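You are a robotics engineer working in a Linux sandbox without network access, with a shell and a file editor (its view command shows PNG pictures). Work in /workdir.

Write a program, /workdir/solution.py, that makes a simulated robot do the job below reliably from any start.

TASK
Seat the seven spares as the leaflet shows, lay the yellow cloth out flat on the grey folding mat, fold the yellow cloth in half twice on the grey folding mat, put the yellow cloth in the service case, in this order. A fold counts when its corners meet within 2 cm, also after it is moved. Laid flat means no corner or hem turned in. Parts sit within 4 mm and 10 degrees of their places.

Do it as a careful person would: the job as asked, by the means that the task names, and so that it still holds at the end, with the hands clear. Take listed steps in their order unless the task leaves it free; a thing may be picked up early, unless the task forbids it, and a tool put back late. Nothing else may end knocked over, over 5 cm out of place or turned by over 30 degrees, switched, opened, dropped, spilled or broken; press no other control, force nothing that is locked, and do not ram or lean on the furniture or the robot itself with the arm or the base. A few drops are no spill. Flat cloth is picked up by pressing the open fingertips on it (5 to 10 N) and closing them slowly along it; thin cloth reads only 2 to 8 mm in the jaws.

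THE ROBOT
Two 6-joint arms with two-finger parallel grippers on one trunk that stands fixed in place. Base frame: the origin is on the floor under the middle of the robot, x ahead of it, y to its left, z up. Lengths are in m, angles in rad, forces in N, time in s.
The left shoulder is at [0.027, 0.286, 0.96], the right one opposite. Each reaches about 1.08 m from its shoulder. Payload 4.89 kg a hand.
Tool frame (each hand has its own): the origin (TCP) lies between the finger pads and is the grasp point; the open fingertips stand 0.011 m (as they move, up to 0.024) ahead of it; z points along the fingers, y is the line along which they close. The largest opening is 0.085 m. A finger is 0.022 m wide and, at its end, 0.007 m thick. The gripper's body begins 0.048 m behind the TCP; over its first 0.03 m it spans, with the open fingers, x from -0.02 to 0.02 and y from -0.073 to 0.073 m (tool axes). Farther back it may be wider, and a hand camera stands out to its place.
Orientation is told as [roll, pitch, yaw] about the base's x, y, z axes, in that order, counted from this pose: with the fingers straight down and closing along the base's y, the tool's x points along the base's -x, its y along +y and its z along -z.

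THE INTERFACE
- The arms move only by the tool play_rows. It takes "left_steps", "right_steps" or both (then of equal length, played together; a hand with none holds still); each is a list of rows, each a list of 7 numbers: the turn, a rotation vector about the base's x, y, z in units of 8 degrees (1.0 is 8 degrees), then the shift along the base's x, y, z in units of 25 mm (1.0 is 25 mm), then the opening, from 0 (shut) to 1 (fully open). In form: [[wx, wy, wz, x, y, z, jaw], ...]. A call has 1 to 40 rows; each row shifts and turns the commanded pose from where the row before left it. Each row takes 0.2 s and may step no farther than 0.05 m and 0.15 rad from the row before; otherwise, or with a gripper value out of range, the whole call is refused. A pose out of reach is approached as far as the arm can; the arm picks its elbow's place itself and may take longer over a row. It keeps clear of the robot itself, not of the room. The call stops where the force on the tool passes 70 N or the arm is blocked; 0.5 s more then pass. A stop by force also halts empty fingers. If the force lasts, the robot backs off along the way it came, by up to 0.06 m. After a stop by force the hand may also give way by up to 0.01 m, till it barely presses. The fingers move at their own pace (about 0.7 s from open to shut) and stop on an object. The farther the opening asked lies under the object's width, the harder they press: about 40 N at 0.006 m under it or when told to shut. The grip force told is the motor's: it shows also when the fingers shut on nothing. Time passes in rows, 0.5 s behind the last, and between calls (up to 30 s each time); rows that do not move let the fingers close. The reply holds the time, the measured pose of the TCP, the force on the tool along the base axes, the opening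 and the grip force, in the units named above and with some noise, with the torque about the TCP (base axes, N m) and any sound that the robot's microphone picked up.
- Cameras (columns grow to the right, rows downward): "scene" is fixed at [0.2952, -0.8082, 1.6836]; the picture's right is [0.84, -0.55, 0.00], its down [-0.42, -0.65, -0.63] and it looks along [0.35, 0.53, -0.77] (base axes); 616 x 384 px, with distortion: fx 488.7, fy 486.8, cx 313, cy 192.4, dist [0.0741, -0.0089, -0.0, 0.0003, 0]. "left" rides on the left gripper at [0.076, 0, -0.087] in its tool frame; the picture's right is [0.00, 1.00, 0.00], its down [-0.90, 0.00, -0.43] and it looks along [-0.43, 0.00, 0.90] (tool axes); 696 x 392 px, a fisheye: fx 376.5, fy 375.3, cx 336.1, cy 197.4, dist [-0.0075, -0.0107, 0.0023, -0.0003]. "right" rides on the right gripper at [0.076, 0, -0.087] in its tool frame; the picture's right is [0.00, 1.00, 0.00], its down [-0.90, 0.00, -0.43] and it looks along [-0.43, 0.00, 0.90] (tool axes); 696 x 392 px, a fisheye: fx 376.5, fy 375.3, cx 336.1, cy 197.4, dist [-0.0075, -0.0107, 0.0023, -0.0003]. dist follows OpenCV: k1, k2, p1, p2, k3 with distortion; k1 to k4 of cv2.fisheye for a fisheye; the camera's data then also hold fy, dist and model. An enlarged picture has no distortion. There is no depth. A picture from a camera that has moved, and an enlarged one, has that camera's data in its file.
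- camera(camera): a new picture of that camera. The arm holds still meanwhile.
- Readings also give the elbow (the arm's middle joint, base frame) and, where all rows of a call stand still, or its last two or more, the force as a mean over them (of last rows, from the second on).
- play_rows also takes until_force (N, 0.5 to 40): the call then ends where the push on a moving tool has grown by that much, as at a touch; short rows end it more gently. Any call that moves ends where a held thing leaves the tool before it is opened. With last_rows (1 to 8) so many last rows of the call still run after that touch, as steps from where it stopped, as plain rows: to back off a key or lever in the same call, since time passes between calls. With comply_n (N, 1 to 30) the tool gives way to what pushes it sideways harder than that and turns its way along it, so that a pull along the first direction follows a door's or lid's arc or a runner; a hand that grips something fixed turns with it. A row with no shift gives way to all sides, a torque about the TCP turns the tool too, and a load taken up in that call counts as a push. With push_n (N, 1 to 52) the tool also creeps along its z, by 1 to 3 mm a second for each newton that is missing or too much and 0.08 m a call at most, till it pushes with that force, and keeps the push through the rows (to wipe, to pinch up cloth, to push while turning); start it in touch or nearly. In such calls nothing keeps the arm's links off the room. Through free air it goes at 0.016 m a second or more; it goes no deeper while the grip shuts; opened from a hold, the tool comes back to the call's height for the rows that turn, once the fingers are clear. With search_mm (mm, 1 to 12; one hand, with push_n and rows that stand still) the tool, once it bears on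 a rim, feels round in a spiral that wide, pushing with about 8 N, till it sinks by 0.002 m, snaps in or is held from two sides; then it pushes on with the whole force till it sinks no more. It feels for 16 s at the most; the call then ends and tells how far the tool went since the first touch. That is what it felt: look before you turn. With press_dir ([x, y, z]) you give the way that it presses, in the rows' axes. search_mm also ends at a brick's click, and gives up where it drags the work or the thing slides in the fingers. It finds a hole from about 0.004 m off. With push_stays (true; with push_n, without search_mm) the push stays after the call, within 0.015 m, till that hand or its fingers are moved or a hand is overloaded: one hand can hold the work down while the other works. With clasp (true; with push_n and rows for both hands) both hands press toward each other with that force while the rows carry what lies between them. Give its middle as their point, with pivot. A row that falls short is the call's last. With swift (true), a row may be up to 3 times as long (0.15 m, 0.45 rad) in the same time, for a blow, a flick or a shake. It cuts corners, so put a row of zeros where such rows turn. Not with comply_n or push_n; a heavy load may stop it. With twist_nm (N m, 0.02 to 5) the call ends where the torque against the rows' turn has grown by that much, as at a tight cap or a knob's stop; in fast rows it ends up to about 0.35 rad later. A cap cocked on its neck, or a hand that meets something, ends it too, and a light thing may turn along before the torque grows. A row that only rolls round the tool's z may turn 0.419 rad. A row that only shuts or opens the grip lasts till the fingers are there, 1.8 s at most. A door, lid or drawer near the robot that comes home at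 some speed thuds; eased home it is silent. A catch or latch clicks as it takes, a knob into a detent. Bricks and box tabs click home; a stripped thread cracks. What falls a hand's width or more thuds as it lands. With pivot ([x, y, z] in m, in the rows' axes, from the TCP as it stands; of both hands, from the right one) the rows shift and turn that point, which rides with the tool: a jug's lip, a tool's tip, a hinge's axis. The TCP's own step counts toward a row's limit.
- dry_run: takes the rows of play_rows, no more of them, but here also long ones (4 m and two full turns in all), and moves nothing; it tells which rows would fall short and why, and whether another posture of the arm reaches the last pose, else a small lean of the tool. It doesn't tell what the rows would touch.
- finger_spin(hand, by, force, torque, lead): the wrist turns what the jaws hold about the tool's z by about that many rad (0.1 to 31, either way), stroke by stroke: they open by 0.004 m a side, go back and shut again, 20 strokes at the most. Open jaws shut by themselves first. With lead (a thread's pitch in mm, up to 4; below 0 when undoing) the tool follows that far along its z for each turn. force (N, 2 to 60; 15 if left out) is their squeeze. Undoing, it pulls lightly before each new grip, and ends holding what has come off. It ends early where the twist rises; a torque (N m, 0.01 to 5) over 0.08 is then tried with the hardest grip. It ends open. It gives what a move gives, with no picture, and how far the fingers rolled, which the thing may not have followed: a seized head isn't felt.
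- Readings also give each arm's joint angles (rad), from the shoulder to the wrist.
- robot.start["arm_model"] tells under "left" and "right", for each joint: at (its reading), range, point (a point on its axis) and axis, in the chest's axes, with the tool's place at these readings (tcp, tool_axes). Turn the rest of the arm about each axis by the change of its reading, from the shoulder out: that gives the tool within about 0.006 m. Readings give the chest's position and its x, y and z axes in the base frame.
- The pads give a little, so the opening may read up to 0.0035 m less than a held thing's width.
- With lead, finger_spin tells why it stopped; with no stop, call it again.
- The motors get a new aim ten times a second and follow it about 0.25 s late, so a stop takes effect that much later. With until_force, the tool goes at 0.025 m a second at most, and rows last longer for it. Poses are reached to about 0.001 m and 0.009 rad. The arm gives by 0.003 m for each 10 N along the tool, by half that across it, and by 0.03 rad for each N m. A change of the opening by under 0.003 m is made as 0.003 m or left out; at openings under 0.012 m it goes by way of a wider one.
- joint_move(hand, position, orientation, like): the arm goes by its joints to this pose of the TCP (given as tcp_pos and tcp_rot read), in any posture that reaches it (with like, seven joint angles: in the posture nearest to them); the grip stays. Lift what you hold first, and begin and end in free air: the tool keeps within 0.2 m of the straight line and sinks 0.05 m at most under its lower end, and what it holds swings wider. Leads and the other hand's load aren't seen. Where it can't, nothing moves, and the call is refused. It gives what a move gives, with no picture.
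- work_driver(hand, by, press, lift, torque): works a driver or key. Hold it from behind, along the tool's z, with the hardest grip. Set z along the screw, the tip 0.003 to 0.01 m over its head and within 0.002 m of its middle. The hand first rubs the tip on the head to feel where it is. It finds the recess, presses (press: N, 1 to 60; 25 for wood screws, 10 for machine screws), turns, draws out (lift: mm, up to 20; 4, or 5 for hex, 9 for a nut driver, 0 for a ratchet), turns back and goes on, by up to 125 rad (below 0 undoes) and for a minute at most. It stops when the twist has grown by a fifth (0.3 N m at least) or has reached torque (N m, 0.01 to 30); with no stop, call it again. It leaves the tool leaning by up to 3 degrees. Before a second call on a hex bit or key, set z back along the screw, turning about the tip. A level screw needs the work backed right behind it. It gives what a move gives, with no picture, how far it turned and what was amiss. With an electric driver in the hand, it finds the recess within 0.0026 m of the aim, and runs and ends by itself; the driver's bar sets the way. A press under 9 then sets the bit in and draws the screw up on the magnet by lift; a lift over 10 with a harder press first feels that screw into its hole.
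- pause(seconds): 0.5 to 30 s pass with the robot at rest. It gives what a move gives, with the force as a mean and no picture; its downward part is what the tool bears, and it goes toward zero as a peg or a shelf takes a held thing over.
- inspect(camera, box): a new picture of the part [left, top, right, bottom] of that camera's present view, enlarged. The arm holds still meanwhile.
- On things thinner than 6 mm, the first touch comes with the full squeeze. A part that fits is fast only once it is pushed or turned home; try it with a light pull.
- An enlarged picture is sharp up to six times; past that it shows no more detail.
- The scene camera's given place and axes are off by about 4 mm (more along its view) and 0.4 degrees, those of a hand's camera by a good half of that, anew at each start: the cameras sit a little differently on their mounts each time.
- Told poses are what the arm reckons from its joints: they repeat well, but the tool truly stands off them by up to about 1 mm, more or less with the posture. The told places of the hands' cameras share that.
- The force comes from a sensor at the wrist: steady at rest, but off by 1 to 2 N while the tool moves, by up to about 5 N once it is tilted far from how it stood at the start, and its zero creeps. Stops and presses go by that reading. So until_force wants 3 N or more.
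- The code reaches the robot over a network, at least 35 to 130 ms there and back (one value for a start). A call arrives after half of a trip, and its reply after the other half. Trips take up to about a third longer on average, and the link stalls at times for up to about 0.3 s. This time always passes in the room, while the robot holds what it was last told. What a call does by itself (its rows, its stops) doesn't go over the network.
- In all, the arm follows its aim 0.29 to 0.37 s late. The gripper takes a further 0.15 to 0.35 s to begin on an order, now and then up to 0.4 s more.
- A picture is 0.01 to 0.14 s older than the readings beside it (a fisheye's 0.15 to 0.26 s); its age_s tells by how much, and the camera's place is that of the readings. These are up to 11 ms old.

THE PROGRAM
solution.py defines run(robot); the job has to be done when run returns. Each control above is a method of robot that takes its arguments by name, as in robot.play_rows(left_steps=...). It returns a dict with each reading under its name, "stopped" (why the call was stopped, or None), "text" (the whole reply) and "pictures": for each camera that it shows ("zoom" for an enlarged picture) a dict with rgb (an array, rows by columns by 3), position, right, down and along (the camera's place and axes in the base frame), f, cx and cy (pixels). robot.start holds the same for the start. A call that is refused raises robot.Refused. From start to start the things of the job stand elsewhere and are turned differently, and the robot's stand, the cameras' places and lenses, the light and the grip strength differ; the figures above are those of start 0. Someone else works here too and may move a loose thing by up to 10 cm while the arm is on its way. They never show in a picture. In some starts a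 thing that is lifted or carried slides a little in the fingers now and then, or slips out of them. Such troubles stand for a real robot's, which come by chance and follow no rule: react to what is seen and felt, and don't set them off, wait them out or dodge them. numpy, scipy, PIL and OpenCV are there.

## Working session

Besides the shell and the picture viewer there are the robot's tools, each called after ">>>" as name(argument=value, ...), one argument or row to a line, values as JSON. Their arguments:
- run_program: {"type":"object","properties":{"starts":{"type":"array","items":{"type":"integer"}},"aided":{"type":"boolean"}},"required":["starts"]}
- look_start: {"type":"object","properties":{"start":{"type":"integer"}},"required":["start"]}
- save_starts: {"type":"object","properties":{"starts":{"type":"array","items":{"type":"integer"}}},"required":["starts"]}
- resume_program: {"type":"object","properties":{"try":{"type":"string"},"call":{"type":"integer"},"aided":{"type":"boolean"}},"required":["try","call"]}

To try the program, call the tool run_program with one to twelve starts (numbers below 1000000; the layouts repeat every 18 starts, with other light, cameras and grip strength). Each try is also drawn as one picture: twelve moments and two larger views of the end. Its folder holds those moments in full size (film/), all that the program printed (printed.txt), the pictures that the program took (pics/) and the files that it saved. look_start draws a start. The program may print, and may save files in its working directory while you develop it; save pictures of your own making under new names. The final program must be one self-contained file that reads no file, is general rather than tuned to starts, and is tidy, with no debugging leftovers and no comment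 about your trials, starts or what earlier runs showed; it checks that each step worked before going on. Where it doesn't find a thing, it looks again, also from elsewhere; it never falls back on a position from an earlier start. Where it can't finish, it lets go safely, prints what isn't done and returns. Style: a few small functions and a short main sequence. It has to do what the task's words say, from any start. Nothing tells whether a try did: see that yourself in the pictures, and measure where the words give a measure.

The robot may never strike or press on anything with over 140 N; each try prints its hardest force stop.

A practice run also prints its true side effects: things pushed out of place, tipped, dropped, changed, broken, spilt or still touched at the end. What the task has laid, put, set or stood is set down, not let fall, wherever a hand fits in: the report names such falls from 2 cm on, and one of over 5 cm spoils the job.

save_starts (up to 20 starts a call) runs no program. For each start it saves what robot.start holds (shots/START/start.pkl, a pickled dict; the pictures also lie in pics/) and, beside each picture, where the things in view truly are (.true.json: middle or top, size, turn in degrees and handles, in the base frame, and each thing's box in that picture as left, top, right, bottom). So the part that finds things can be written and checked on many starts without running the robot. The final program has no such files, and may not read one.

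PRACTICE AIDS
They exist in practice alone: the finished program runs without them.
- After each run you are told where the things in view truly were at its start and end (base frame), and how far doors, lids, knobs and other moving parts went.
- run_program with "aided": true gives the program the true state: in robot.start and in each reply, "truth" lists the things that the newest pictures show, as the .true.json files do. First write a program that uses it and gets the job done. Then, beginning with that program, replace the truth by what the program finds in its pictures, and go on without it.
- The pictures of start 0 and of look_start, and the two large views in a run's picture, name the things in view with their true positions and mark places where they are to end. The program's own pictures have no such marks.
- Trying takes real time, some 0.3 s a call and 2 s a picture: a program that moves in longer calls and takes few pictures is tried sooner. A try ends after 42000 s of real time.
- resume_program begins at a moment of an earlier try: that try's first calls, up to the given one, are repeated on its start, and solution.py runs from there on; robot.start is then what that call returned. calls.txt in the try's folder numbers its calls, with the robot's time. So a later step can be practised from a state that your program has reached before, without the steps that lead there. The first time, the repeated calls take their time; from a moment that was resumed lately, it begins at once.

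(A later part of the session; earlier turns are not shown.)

View /tmp/a.png

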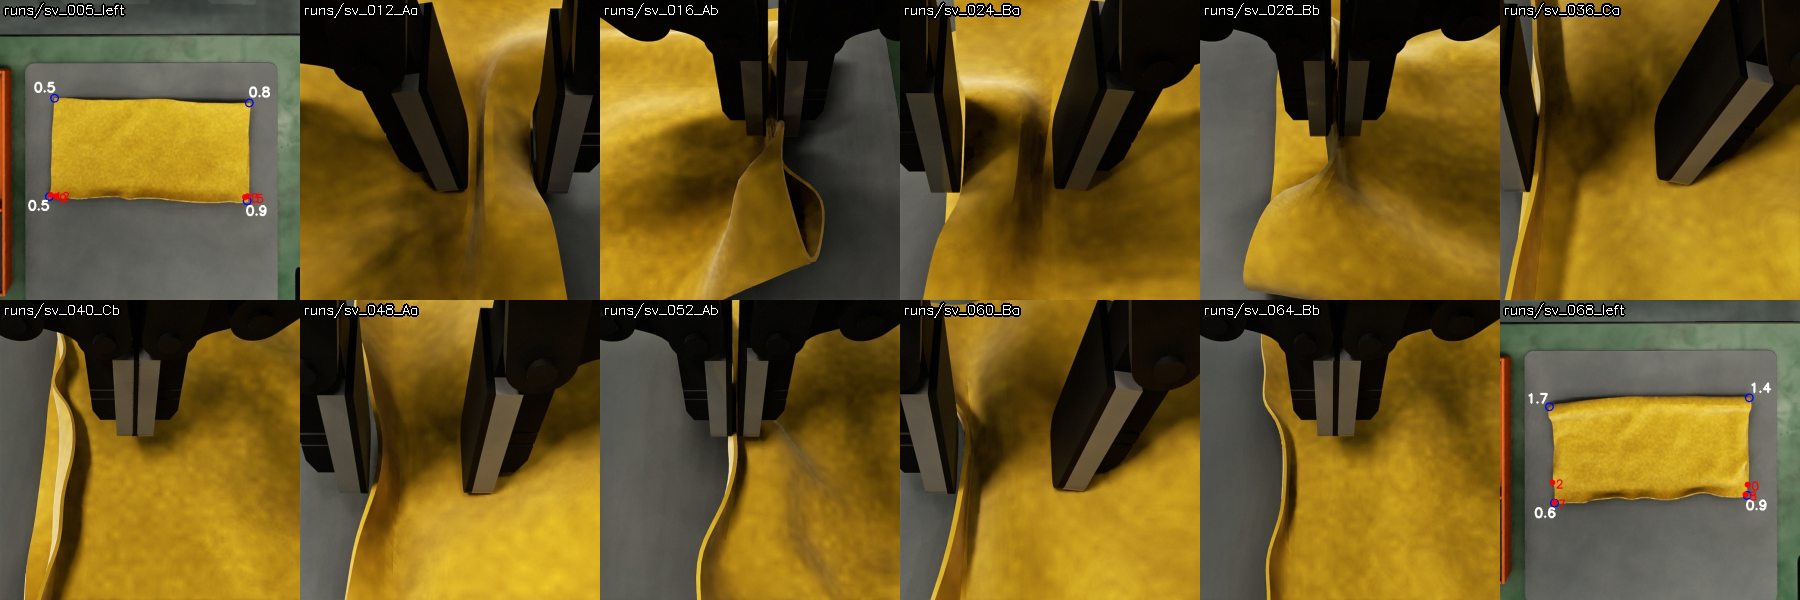

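```bash
cd /workdir; ls; wc -l src/*.py; cat src/a_base.py src/b_see.py
```

```text
b.sh
build.sh
dev
pics
runs
shots
show.sh
solution.py
src
start0
   197 src/a_base.py
   135 src/b_see.py
   459 src/c_spares.py
   167 src/d_see.py
   288 src/e_flat.py
    70 src/f_fold.py
    17 src/m_cal.py
    18 src/m_cloth.py
    14 src/m_drop.py
    13 src/m_flat.py
    14 src/m_spares.py
    50 src/m_w1.py
    46 src/m_w2.py
    12 src/m_w3.py
     6 src/m_w4.py
    35 src/m_w5.py
    29 src/m_w6.py
    31 src/m_x1.py
    28 src/m_x2.py
    22 src/m_x3.py
    30 src/m_x4.py
    26 src/m_x5.py
    33 src/m_y1.py
    49 src/m_y2.py
    25 src/m_y3.py
    20 src/m_y4.py
    22 src/m_y5.py
    18 src/m_z1.py
    40 src/m_z2.py
    31 src/m_z3.py
    37 src/m_z4.py
    26 src/m_z5.py
     2 src/state.py
    54 src/x_dev.py
    47 src/x_prim.py
    52 src/x_w.py
  2163 total
"""Pack the service case: seat the seven spares, then flatten the cloth, fold it twice and stow it."""
from collections import namedtuple
from itertools import chain, permutations
from types import SimpleNamespace

import cv2
import numpy as np
from scipy.ndimage import gaussian_filter1d, maximum_filter1d
from scipy.optimize import least_squares
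from scipy.spatial.transform import Rotation
import pickle, time  #D
T0 = time.time()  #D
np.set_printoptions(precision=4, suppress=True, linewidth=200)  #D
def log(*a):  #D
    with open('log.txt', 'a') as f: print(*a, file=f)  #D

HANDS = ('left', 'right')
ARM_ROOT = {'left': np.array([0.06, 0.42, 0.96]), 'right': np.array([0.06, -0.42, 0.96])}
OPEN = 0.085
TABLE = 0.74


class Unfinished(Exception):
    """A step of the job could not be done."""


# ---------------------------------------------------------------- geometry

def wrap(angle, period=360):
    return (angle + period / 2) % period - period / 2


def heading(v):
    return np.degrees(np.arctan2(v[1], v[0]))


def along(degrees):
    return np.array([np.cos(np.radians(degrees)), np.sin(np.radians(degrees))])


def norm(v):
    return np.linalg.norm(v, axis=-1)


def unit(v):
    return np.asarray(v, float) / (norm(v)[..., None] + 1e-12)


def turned(points, degrees):
    c, s = along(degrees)
    return np.asarray(points, float) @ np.array([[c, s], [-s, c]])


def placed(points, pose):
    """Points given in the frame of a thing at pose (x, y, turn), in the base frame."""
    return pose[:2] + turned(points, pose[2])


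def local(points, pose):
    """The reverse of placed."""
    return turned(np.asarray(points)[..., :2] - pose[:2], -pose[2])


def axes(yaw, pitch=0, roll=0):
    """Tool axes; pitch swings the fingers forward and roll to the left, as seen at that yaw."""
    return Rotation.from_euler('xyz', [roll, -pitch, yaw], degrees=True).as_matrix() @ np.diag([-1, 1, -1])


def tip_ahead(opening):
    return np.interp(opening, [0, 0.02, 0.04, 0.06, OPEN], [0.0245, 0.024, 0.022, 0.0185, 0.011])


def reaches(hand, point, yaw, pitch=0, roll=0):
    """Whether the upper arm and forearm can span the way to the wrist in this pose."""
    fingers = axes(yaw, pitch, roll)[:, 2]
    wrist = point - 0.2421 * fingers - ARM_ROOT[hand]
    offset = np.degrees(np.arcsin(min(1, 0.134 / norm(wrist[:2]))))
    ahead = np.r_[along(heading(wrist) + (offset if hand == 'left' else -offset)), 0]
    link = unit(np.cross(fingers, [-ahead[1], ahead[0], 0]))
    span = wrist - 0.1 * link * np.sign(link @ ahead)
    return np.hypot(span @ ahead, span[2]) < 0.797


def lean(hand, point, yaw, level=False):
    """The least (pitch, roll) that brings a point within reach; level keeps both fingertips equally high."""
    way = along(heading(point - ARM_ROOT[hand]) - yaw)
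    if level:
        way = np.array([np.sign(way[0]), 0])
    return way * next((tilt for tilt in range(50) if reaches(hand, point, yaw, *way * tilt)), 50)


# ---------------------------------------------------------------- the robot

class Arms:
    """Moves and looks. A goal holds any of: p (place), by (shift), yaw, tilt (pitch, roll), w (opening)."""

    def __init__(self, robot):
        self.robot, self.reading = robot, robot.start
        if 'left_tcp_pos' not in self.reading: self.reading = robot.pause(seconds=0.5)  #D
        self.jaw = {hand: OPEN for hand in HANDS}
        self.jaw = {h: min(OPEN, self.width(h)) if self.width(h) > 0.012 else 0. for h in HANDS}  #D
        self.lens = {hand: robot.camera(camera=hand)['pictures'][hand] for hand in HANDS}
        self.mount = {hand: np.zeros(6) for hand in HANDS}
        self.n = 2; self.truth = None  #D

    def pos(self, hand):
        return np.array(self.reading[hand + '_tcp_pos'])

    def angles(self, hand):
        roll, pitch, yaw = np.degrees(self.reading[hand + '_tcp_rot'])
        middle = -35 if hand == 'left' else 35
        return np.array([middle + wrap(yaw - middle), -pitch, roll])

    def width(self, hand):
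        return self.reading[hand + '_width']

    def say(s, tag, *hs):  #D
        for h in hs: log('%3d %4.0fs(%4.0f) %-8s %-5s p=%s a=%s w=%.4f F=%s g=%.0f' % (s.n, s.reading['clock'], time.time() - T0, tag, h, s.pos(h), s.angles(h).round(), s.width(h), np.array(s.reading[h + '_ft_force']), s.reading[h + '_finger_force']))  #D
    def thing(s, name):  #D
        return [t for t in s.truth or [] if name in t['name']]  #D
    def rows(self, legs, step):
        """Rows for the legs, each a dict of goals by hand, and where they end."""
        now = {hand: np.r_[self.pos(hand), self.angles(hand), self.jaw[hand]]
               for hand in HANDS if any(hand in leg for leg in legs)}
        rows = {hand: [] for hand in now}
        for leg in legs:
            then = {}
            for hand, old in now.items():
                goal = leg.get(hand, {})
                point = goal.get('p', old[:3]) + np.array(goal.get('by', (0, 0, 0)))
                yaw = goal.get('yaw', old[3])
                tilt = goal.get('tilt', lean(hand, point, yaw) if 'p' in goal else old[4:6])
                then[hand] = np.r_[point, yaw, tilt, goal.get('w', old[6])]
            count = leg.get('n') or int(max(max(norm((then[h] - now[h])[:3]) / leg.get('step', step),
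                                                norm((then[h] - now[h])[3:6]) / 7.5) for h in now)) + 1
            for hand in now:
                path = np.linspace(now[hand], then[hand], count + 1)
                for a, b in zip(path, path[1:]):
                    turn = Rotation.from_matrix(axes(*b[3:6]) @ axes(*a[3:6]).T).as_rotvec(degrees=True)
                    opening = b[6] if 'n' in leg else then[hand][6]
                    rows[hand].append(np.r_[turn / 8, (b - a)[:3] / 0.025, np.clip(opening / OPEN, 0, 1)].tolist())
            now = then
        return rows, now

    def move(self, *legs, step=0.045, **options):
        """Play the legs; tells whether every hand got to its goal."""
        rows, end = self.rows(legs, step)
        for first in range(0, len(next(iter(rows.values()))), 40):
            steps = {hand + '_steps': rows[hand][first:first + 40] for hand in rows}
            self.reading = self.robot.play_rows(**steps, **options)
            self.n += 1  #D
            if self.reading['stopped']:
                if 'as much as was asked' not in self.reading['stopped']: log('  STOPPED', self.n, self.reading['stopped'])  #D
                break
        self.jaw.update({hand: end[hand][6] for hand in end})
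        for h in end:  #D
            if norm(end[h][:3] - self.pos(h)) > 0.008 and not options: log('  SHORT', self.n, h, end[h], self.pos(h), self.angles(h), [l for l in self.reading['text'].split('\n') if not l.startswith(('left_', 'right_', 'chest', 'clock'))])  #D
        if 'sound' in self.reading['text'] or 'hear' in self.reading['text']: log('  SOUND', self.n, [l for l in self.reading['text'].split('\n') if 'sound' in l or 'hear' in l])  #D
        return not self.reading['stopped'] and all(norm(end[hand][:3] - self.pos(hand)) < 0.006 for hand in end)

    def go(self, hand, *goals, **options):
        return self.move(*[{hand: goal} for goal in goals], **options)

    def park(self, hand):
        """Lift a hand and draw it back to its own side."""
        here = self.pos(hand)
        self.go(hand, dict(p=[*here[:2], max(here[2], TABLE + 0.2)]),
                dict(p=[0.38, 0.58 if hand == 'left' else -0.58, TABLE + 0.42], yaw=0))

    def look(self, hand, at=None, radius=None):
        """A still picture from a hand: its whole view, or enlarged round a point."""
        self.reading = self.robot.pause(seconds=0.5)
        if at is None:
            reply = self.robot.camera(camera=hand)
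            self.n += 2; self.truth = reply.get('truth')  #D
            return trued(reply['pictures'][hand], self.mount[hand])
        frame = axes(*self.angles(hand))
        right, down, ahead = np.array([[0, 1, 0], [-0.9, 0, -0.43], [-0.43, 0, 0.9]]) @ frame.T
        view = dict(self.lens[hand], position=self.pos(hand) + frame @ [0.076, 0, -0.087],
                    right=right, down=down, along=ahead)
        rim = project(view, [np.add(at, [*radius * along(a), 0]) for a in range(0, 360, 30)])
        low = np.clip(rim.min(0), 0, [636, 332])
        high = np.clip(rim.max(0), low + 60, [696, 392])
        reply = self.robot.inspect(camera=hand, box=[int(v) for v in (*low, *high)])
        self.n += 2; self.truth = reply.get('truth')  #D
        return trued(reply['pictures']['zoom'], self.mount[hand])

    def view(self, hand, at, radius, height, yaw=0, pitch=0, back=0.03):
        """Bring a hand as nearly over a point as it reaches, height above the table, and look at the point."""
        point = np.r_[at[:2] - along(yaw) * (back + height * np.tan(np.radians(pitch))), TABLE + height]
        while not reaches(hand, point, yaw, *lean(hand, point, yaw).clip(-10, 10) + [pitch, 0]):
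            point[:2] -= 0.005 * unit(point[:2] - ARM_ROOT[hand][:2])
        tilt = (pitch, 0) if reaches(hand, point, yaw, pitch) else lean(hand, point, yaw).clip(-10, 10) + [pitch, 0]
        here = self.pos(hand)
        rise = [dict(p=[*here[:2], min(point[2], TABLE + 0.16)])] if here[2] < min(point[2], TABLE + 0.14) - 0.005 else []
        self.go(hand, *rise, dict(p=point, yaw=yaw, tilt=tilt))
        return self.look(hand, at, radius)


# ---------------------------------------------------------------- pictures

def trued(pic, mount):
    """The picture with its camera's place and axes corrected by mount (a turn and a shift)."""
    frame = np.array([pic['right'], pic['down'], pic['along']]).T
    right, down, ahead = (frame @ Rotation.from_rotvec(mount[:3]).as_matrix()).T
    return dict(pic, right=right, down=down, along=ahead, position=pic['position'] + frame @ mount[3:])


def project(pic, points):
    frame = np.array([pic['right'], pic['down'], pic['along']]).T
    x, y, z = np.moveaxis((np.asarray(points, float) - pic['position']) @ frame, -1, 0)
    if pic.get('model') == 'fisheye':
        r = np.hypot(x, y) + 1e-12
        angle = np.arctan2(r, z)
        scale = angle * np.polyval([*pic['dist'][::-1], 1], angle ** 2) / r
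    else:
        scale = 1 / np.maximum(z, 1e-6)
    return np.stack([pic['cx'] + pic['f'] * x * scale, pic['cy'] + pic.get('fy', pic['f']) * y * scale], -1)


def unproject(pic, pixel, z):
    """Where the ray through a pixel of an enlarged picture meets height z."""
    ray = (pixel - [pic['cx'], pic['cy']]) / pic['f'] @ np.array([pic['right'], pic['down']]) + pic['along']
    return pic['position'] + ray * (z - pic['position'][2]) / ray[2]


def sample(pic, places, z):
    """The colours at a grid of places (x, y) at height z, NaN where unseen."""
    u, v = np.moveaxis(project(pic, np.dstack([places, np.full(places.shape[:2], z)])), -1, 0).astype(np.float32)
    return cv2.remap(pic['rgb'].astype(np.float32), u, v, cv2.INTER_LINEAR, borderValue=(np.nan,) * 3)


def grid(mid, half, px):
    """Places px apart round mid: rows along x, columns along y."""
    n = round(half / px)
    return mid[:2] + np.dstack(np.mgrid[-n:n + 1, -n:n + 1]) * px


def blur(image, sigma):
    return cv2.GaussianBlur(image, (0, 0), sigma)


def paint(image, colour):
    """How surely each pixel has a colour, from 0 to 1."""
    red, green, blue = np.moveaxis(np.log(image + 12), -1, 0)
    a, b = red - green, blue - green
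    grey = (0.2 - abs(a), 0.2 - abs(b), (a + b) / 2 + 0.13)
    margins = {'green': (-0.05 - a, -0.04 - b, a + 0.7), 'red': (a - 1.1,), 'blue': (-0.5 - a, b - 0.05),
               'orange': (a - 0.08, 1 - a, -0.35 - b), 'brown': (a - 0.05, -0.25 - b),
               'amber': (a - 0.05, 0.6 - a, -0.85 - b), 'yellow': (a + 0.02, 0.45 - a, -0.6 - b),
               'pale': (0.18 - abs(a), b + 0.45, green - 5), 'grey': grey, 'dark': (*grey, 5.2 - green),
               'white': ((green - 5.22) / 6, 0.25 - abs(a)), 'black': ((4.5 - np.maximum(red, green)) / 18,)}[colour]
    return np.nan_to_num(np.clip(0.5 + 12 * np.min(margins, 0), 0, 1))


def edges(image):
    """Edge directions as complex numbers of twice their angle, about 1 long on a clear edge."""
    dx, dy = np.nan_to_num(np.gradient(np.atleast_3d(blur(np.log(image + 25), 1)), axis=(0, 1)))
    field = ((dx + 1j * dy) ** 2).sum(-1)
    return field / (2.5 * blur(abs(field), 3) + 0.002)


def foam_only(image):
    """One channel in which the foam's top stands out from both the dark walls and the orange floors of its pockets."""
    shade = image[..., 2:] - 0.55 * image[..., :1]
    return 100 * np.clip(shade / np.median(np.r_[shade[shade > 8], 25]), 0.4, 1.3)


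def circle(radius, x=0, y=0):
    """Outlines are given in mm and kept as rows of (x, y, normal) in m."""
    out = along(np.arange(0, 360, 7.5)).T
    return np.c_[([x, y] + radius * out) / 1000, out]


def stroke(a, b):
    dx, dy = unit(np.subtract(b, a))
    count = int(np.clip(norm(np.subtract(b, a)) / 2.5, 2, 14))
    return np.c_[np.linspace(a, b, count + 2)[1:-1] / 1000, np.tile([dy, -dx], (count, 1))]


def box(dx, dy, x=0, y=0):
    corners = np.array([[dx, dy], [-dx, dy], [-dx, -dy], [dx, -dy]]) + [x, y]
    return np.vstack([stroke(a, b) for a, b in zip(corners, np.roll(corners, -1, 0))])


def match(pics, marks, mid, reach, px, turns=(0,), floor=TABLE):
    """Scores for every turn and place near mid. A mark is (mm above floor, outline, 'edge', 'rim' or colour, weight)."""
    pad = int(max(norm(shape[:, :2]).max() for _, shape, _, _ in marks) / px) + 2
    half = round(reach / px)
    size = 2 * half + 1
    score, seen = np.zeros((len(turns), size, size), np.float32), np.zeros((size, size))
    for pic in pics:
        maps = {z: sample(pic, grid(mid, (half + pad) * px, px), floor + z / 1000) for z in {mark[0] for mark in marks}}
        fields = {}
        for z, shape, cue, weight in marks:
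            if (z, cue) not in fields:
                image = foam_only(maps[z]) if cue == 'rim' else maps[z]
                fields[z, cue] = edges(image) if cue in ('edge', 'rim') else paint(image, cue)
            field = fields[z, cue]
            for k, turn in enumerate(turns):
                cells = np.rint(turned(shape[:, :2], turn) / px).astype(int) + pad
                ways = (turned(shape[:, 2:], turn) @ [1, -1j]) ** 2 if np.iscomplexobj(field) else np.ones(len(shape))
                for (i, j), way in zip(cells, (ways * weight / len(shape)).tolist()):
                    score[k] += (field[i:i + size, j:j + size] * way).real
        seen += ~np.isnan(maps[z][pad:-pad, pad:-pad, 0])
    return score / np.maximum(seen, min(2, len(pics))) / sum(max(mark[3], 0) for mark in marks)


def locate(pics, marks, mid, reach, px, turns=(0,), floor=TABLE):
    """The best score near mid and its pose (x, y, turn)."""
    score = match(pics, marks, mid, reach, px, turns, floor)
    k, i, j = np.unravel_index(score.argmax(), score.shape)
    return score.max(), np.r_[mid[:2] + (np.array([i, j]) - round(reach / px)) * px, turns[k]]


def calibrate(pics, landmarks, pose, px):
    """How a camera truly sits on its hand, from a thing's landmarks (mark, place on it) in several views."""
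    sightings = []
    for pic in pics:
        for mark, spot in landmarks:
            score, at = locate([pic], [mark], placed(spot, pose), 50 * px, px, (pose[2],))
            z = TABLE + mark[0] / 1000
            if score > 0.3:
                sightings.append((pic, project(pic, [*at[:2], z]), z, spot))

    def misses(x):
        seen = [unproject(trued(pic, x[:6]), pixel, z)[:2] - placed(spot, x[6:]) for pic, pixel, z, spot in sightings]
        return np.r_[np.ravel(seen) / 0.0003, x[:3] / 0.004, x[3:6] / 0.0025]

    fit = least_squares(misses, np.r_[np.zeros(6), pose], loss='soft_l1', x_scale='jac')
    log('   calib', len(sightings), np.degrees(fit.x[:3]), fit.x[3:6] * 1000, fit.x[6:], np.median(abs(fit.fun)) * 0.3)  #D
    return fit.x[:6], fit.x[6:]
```

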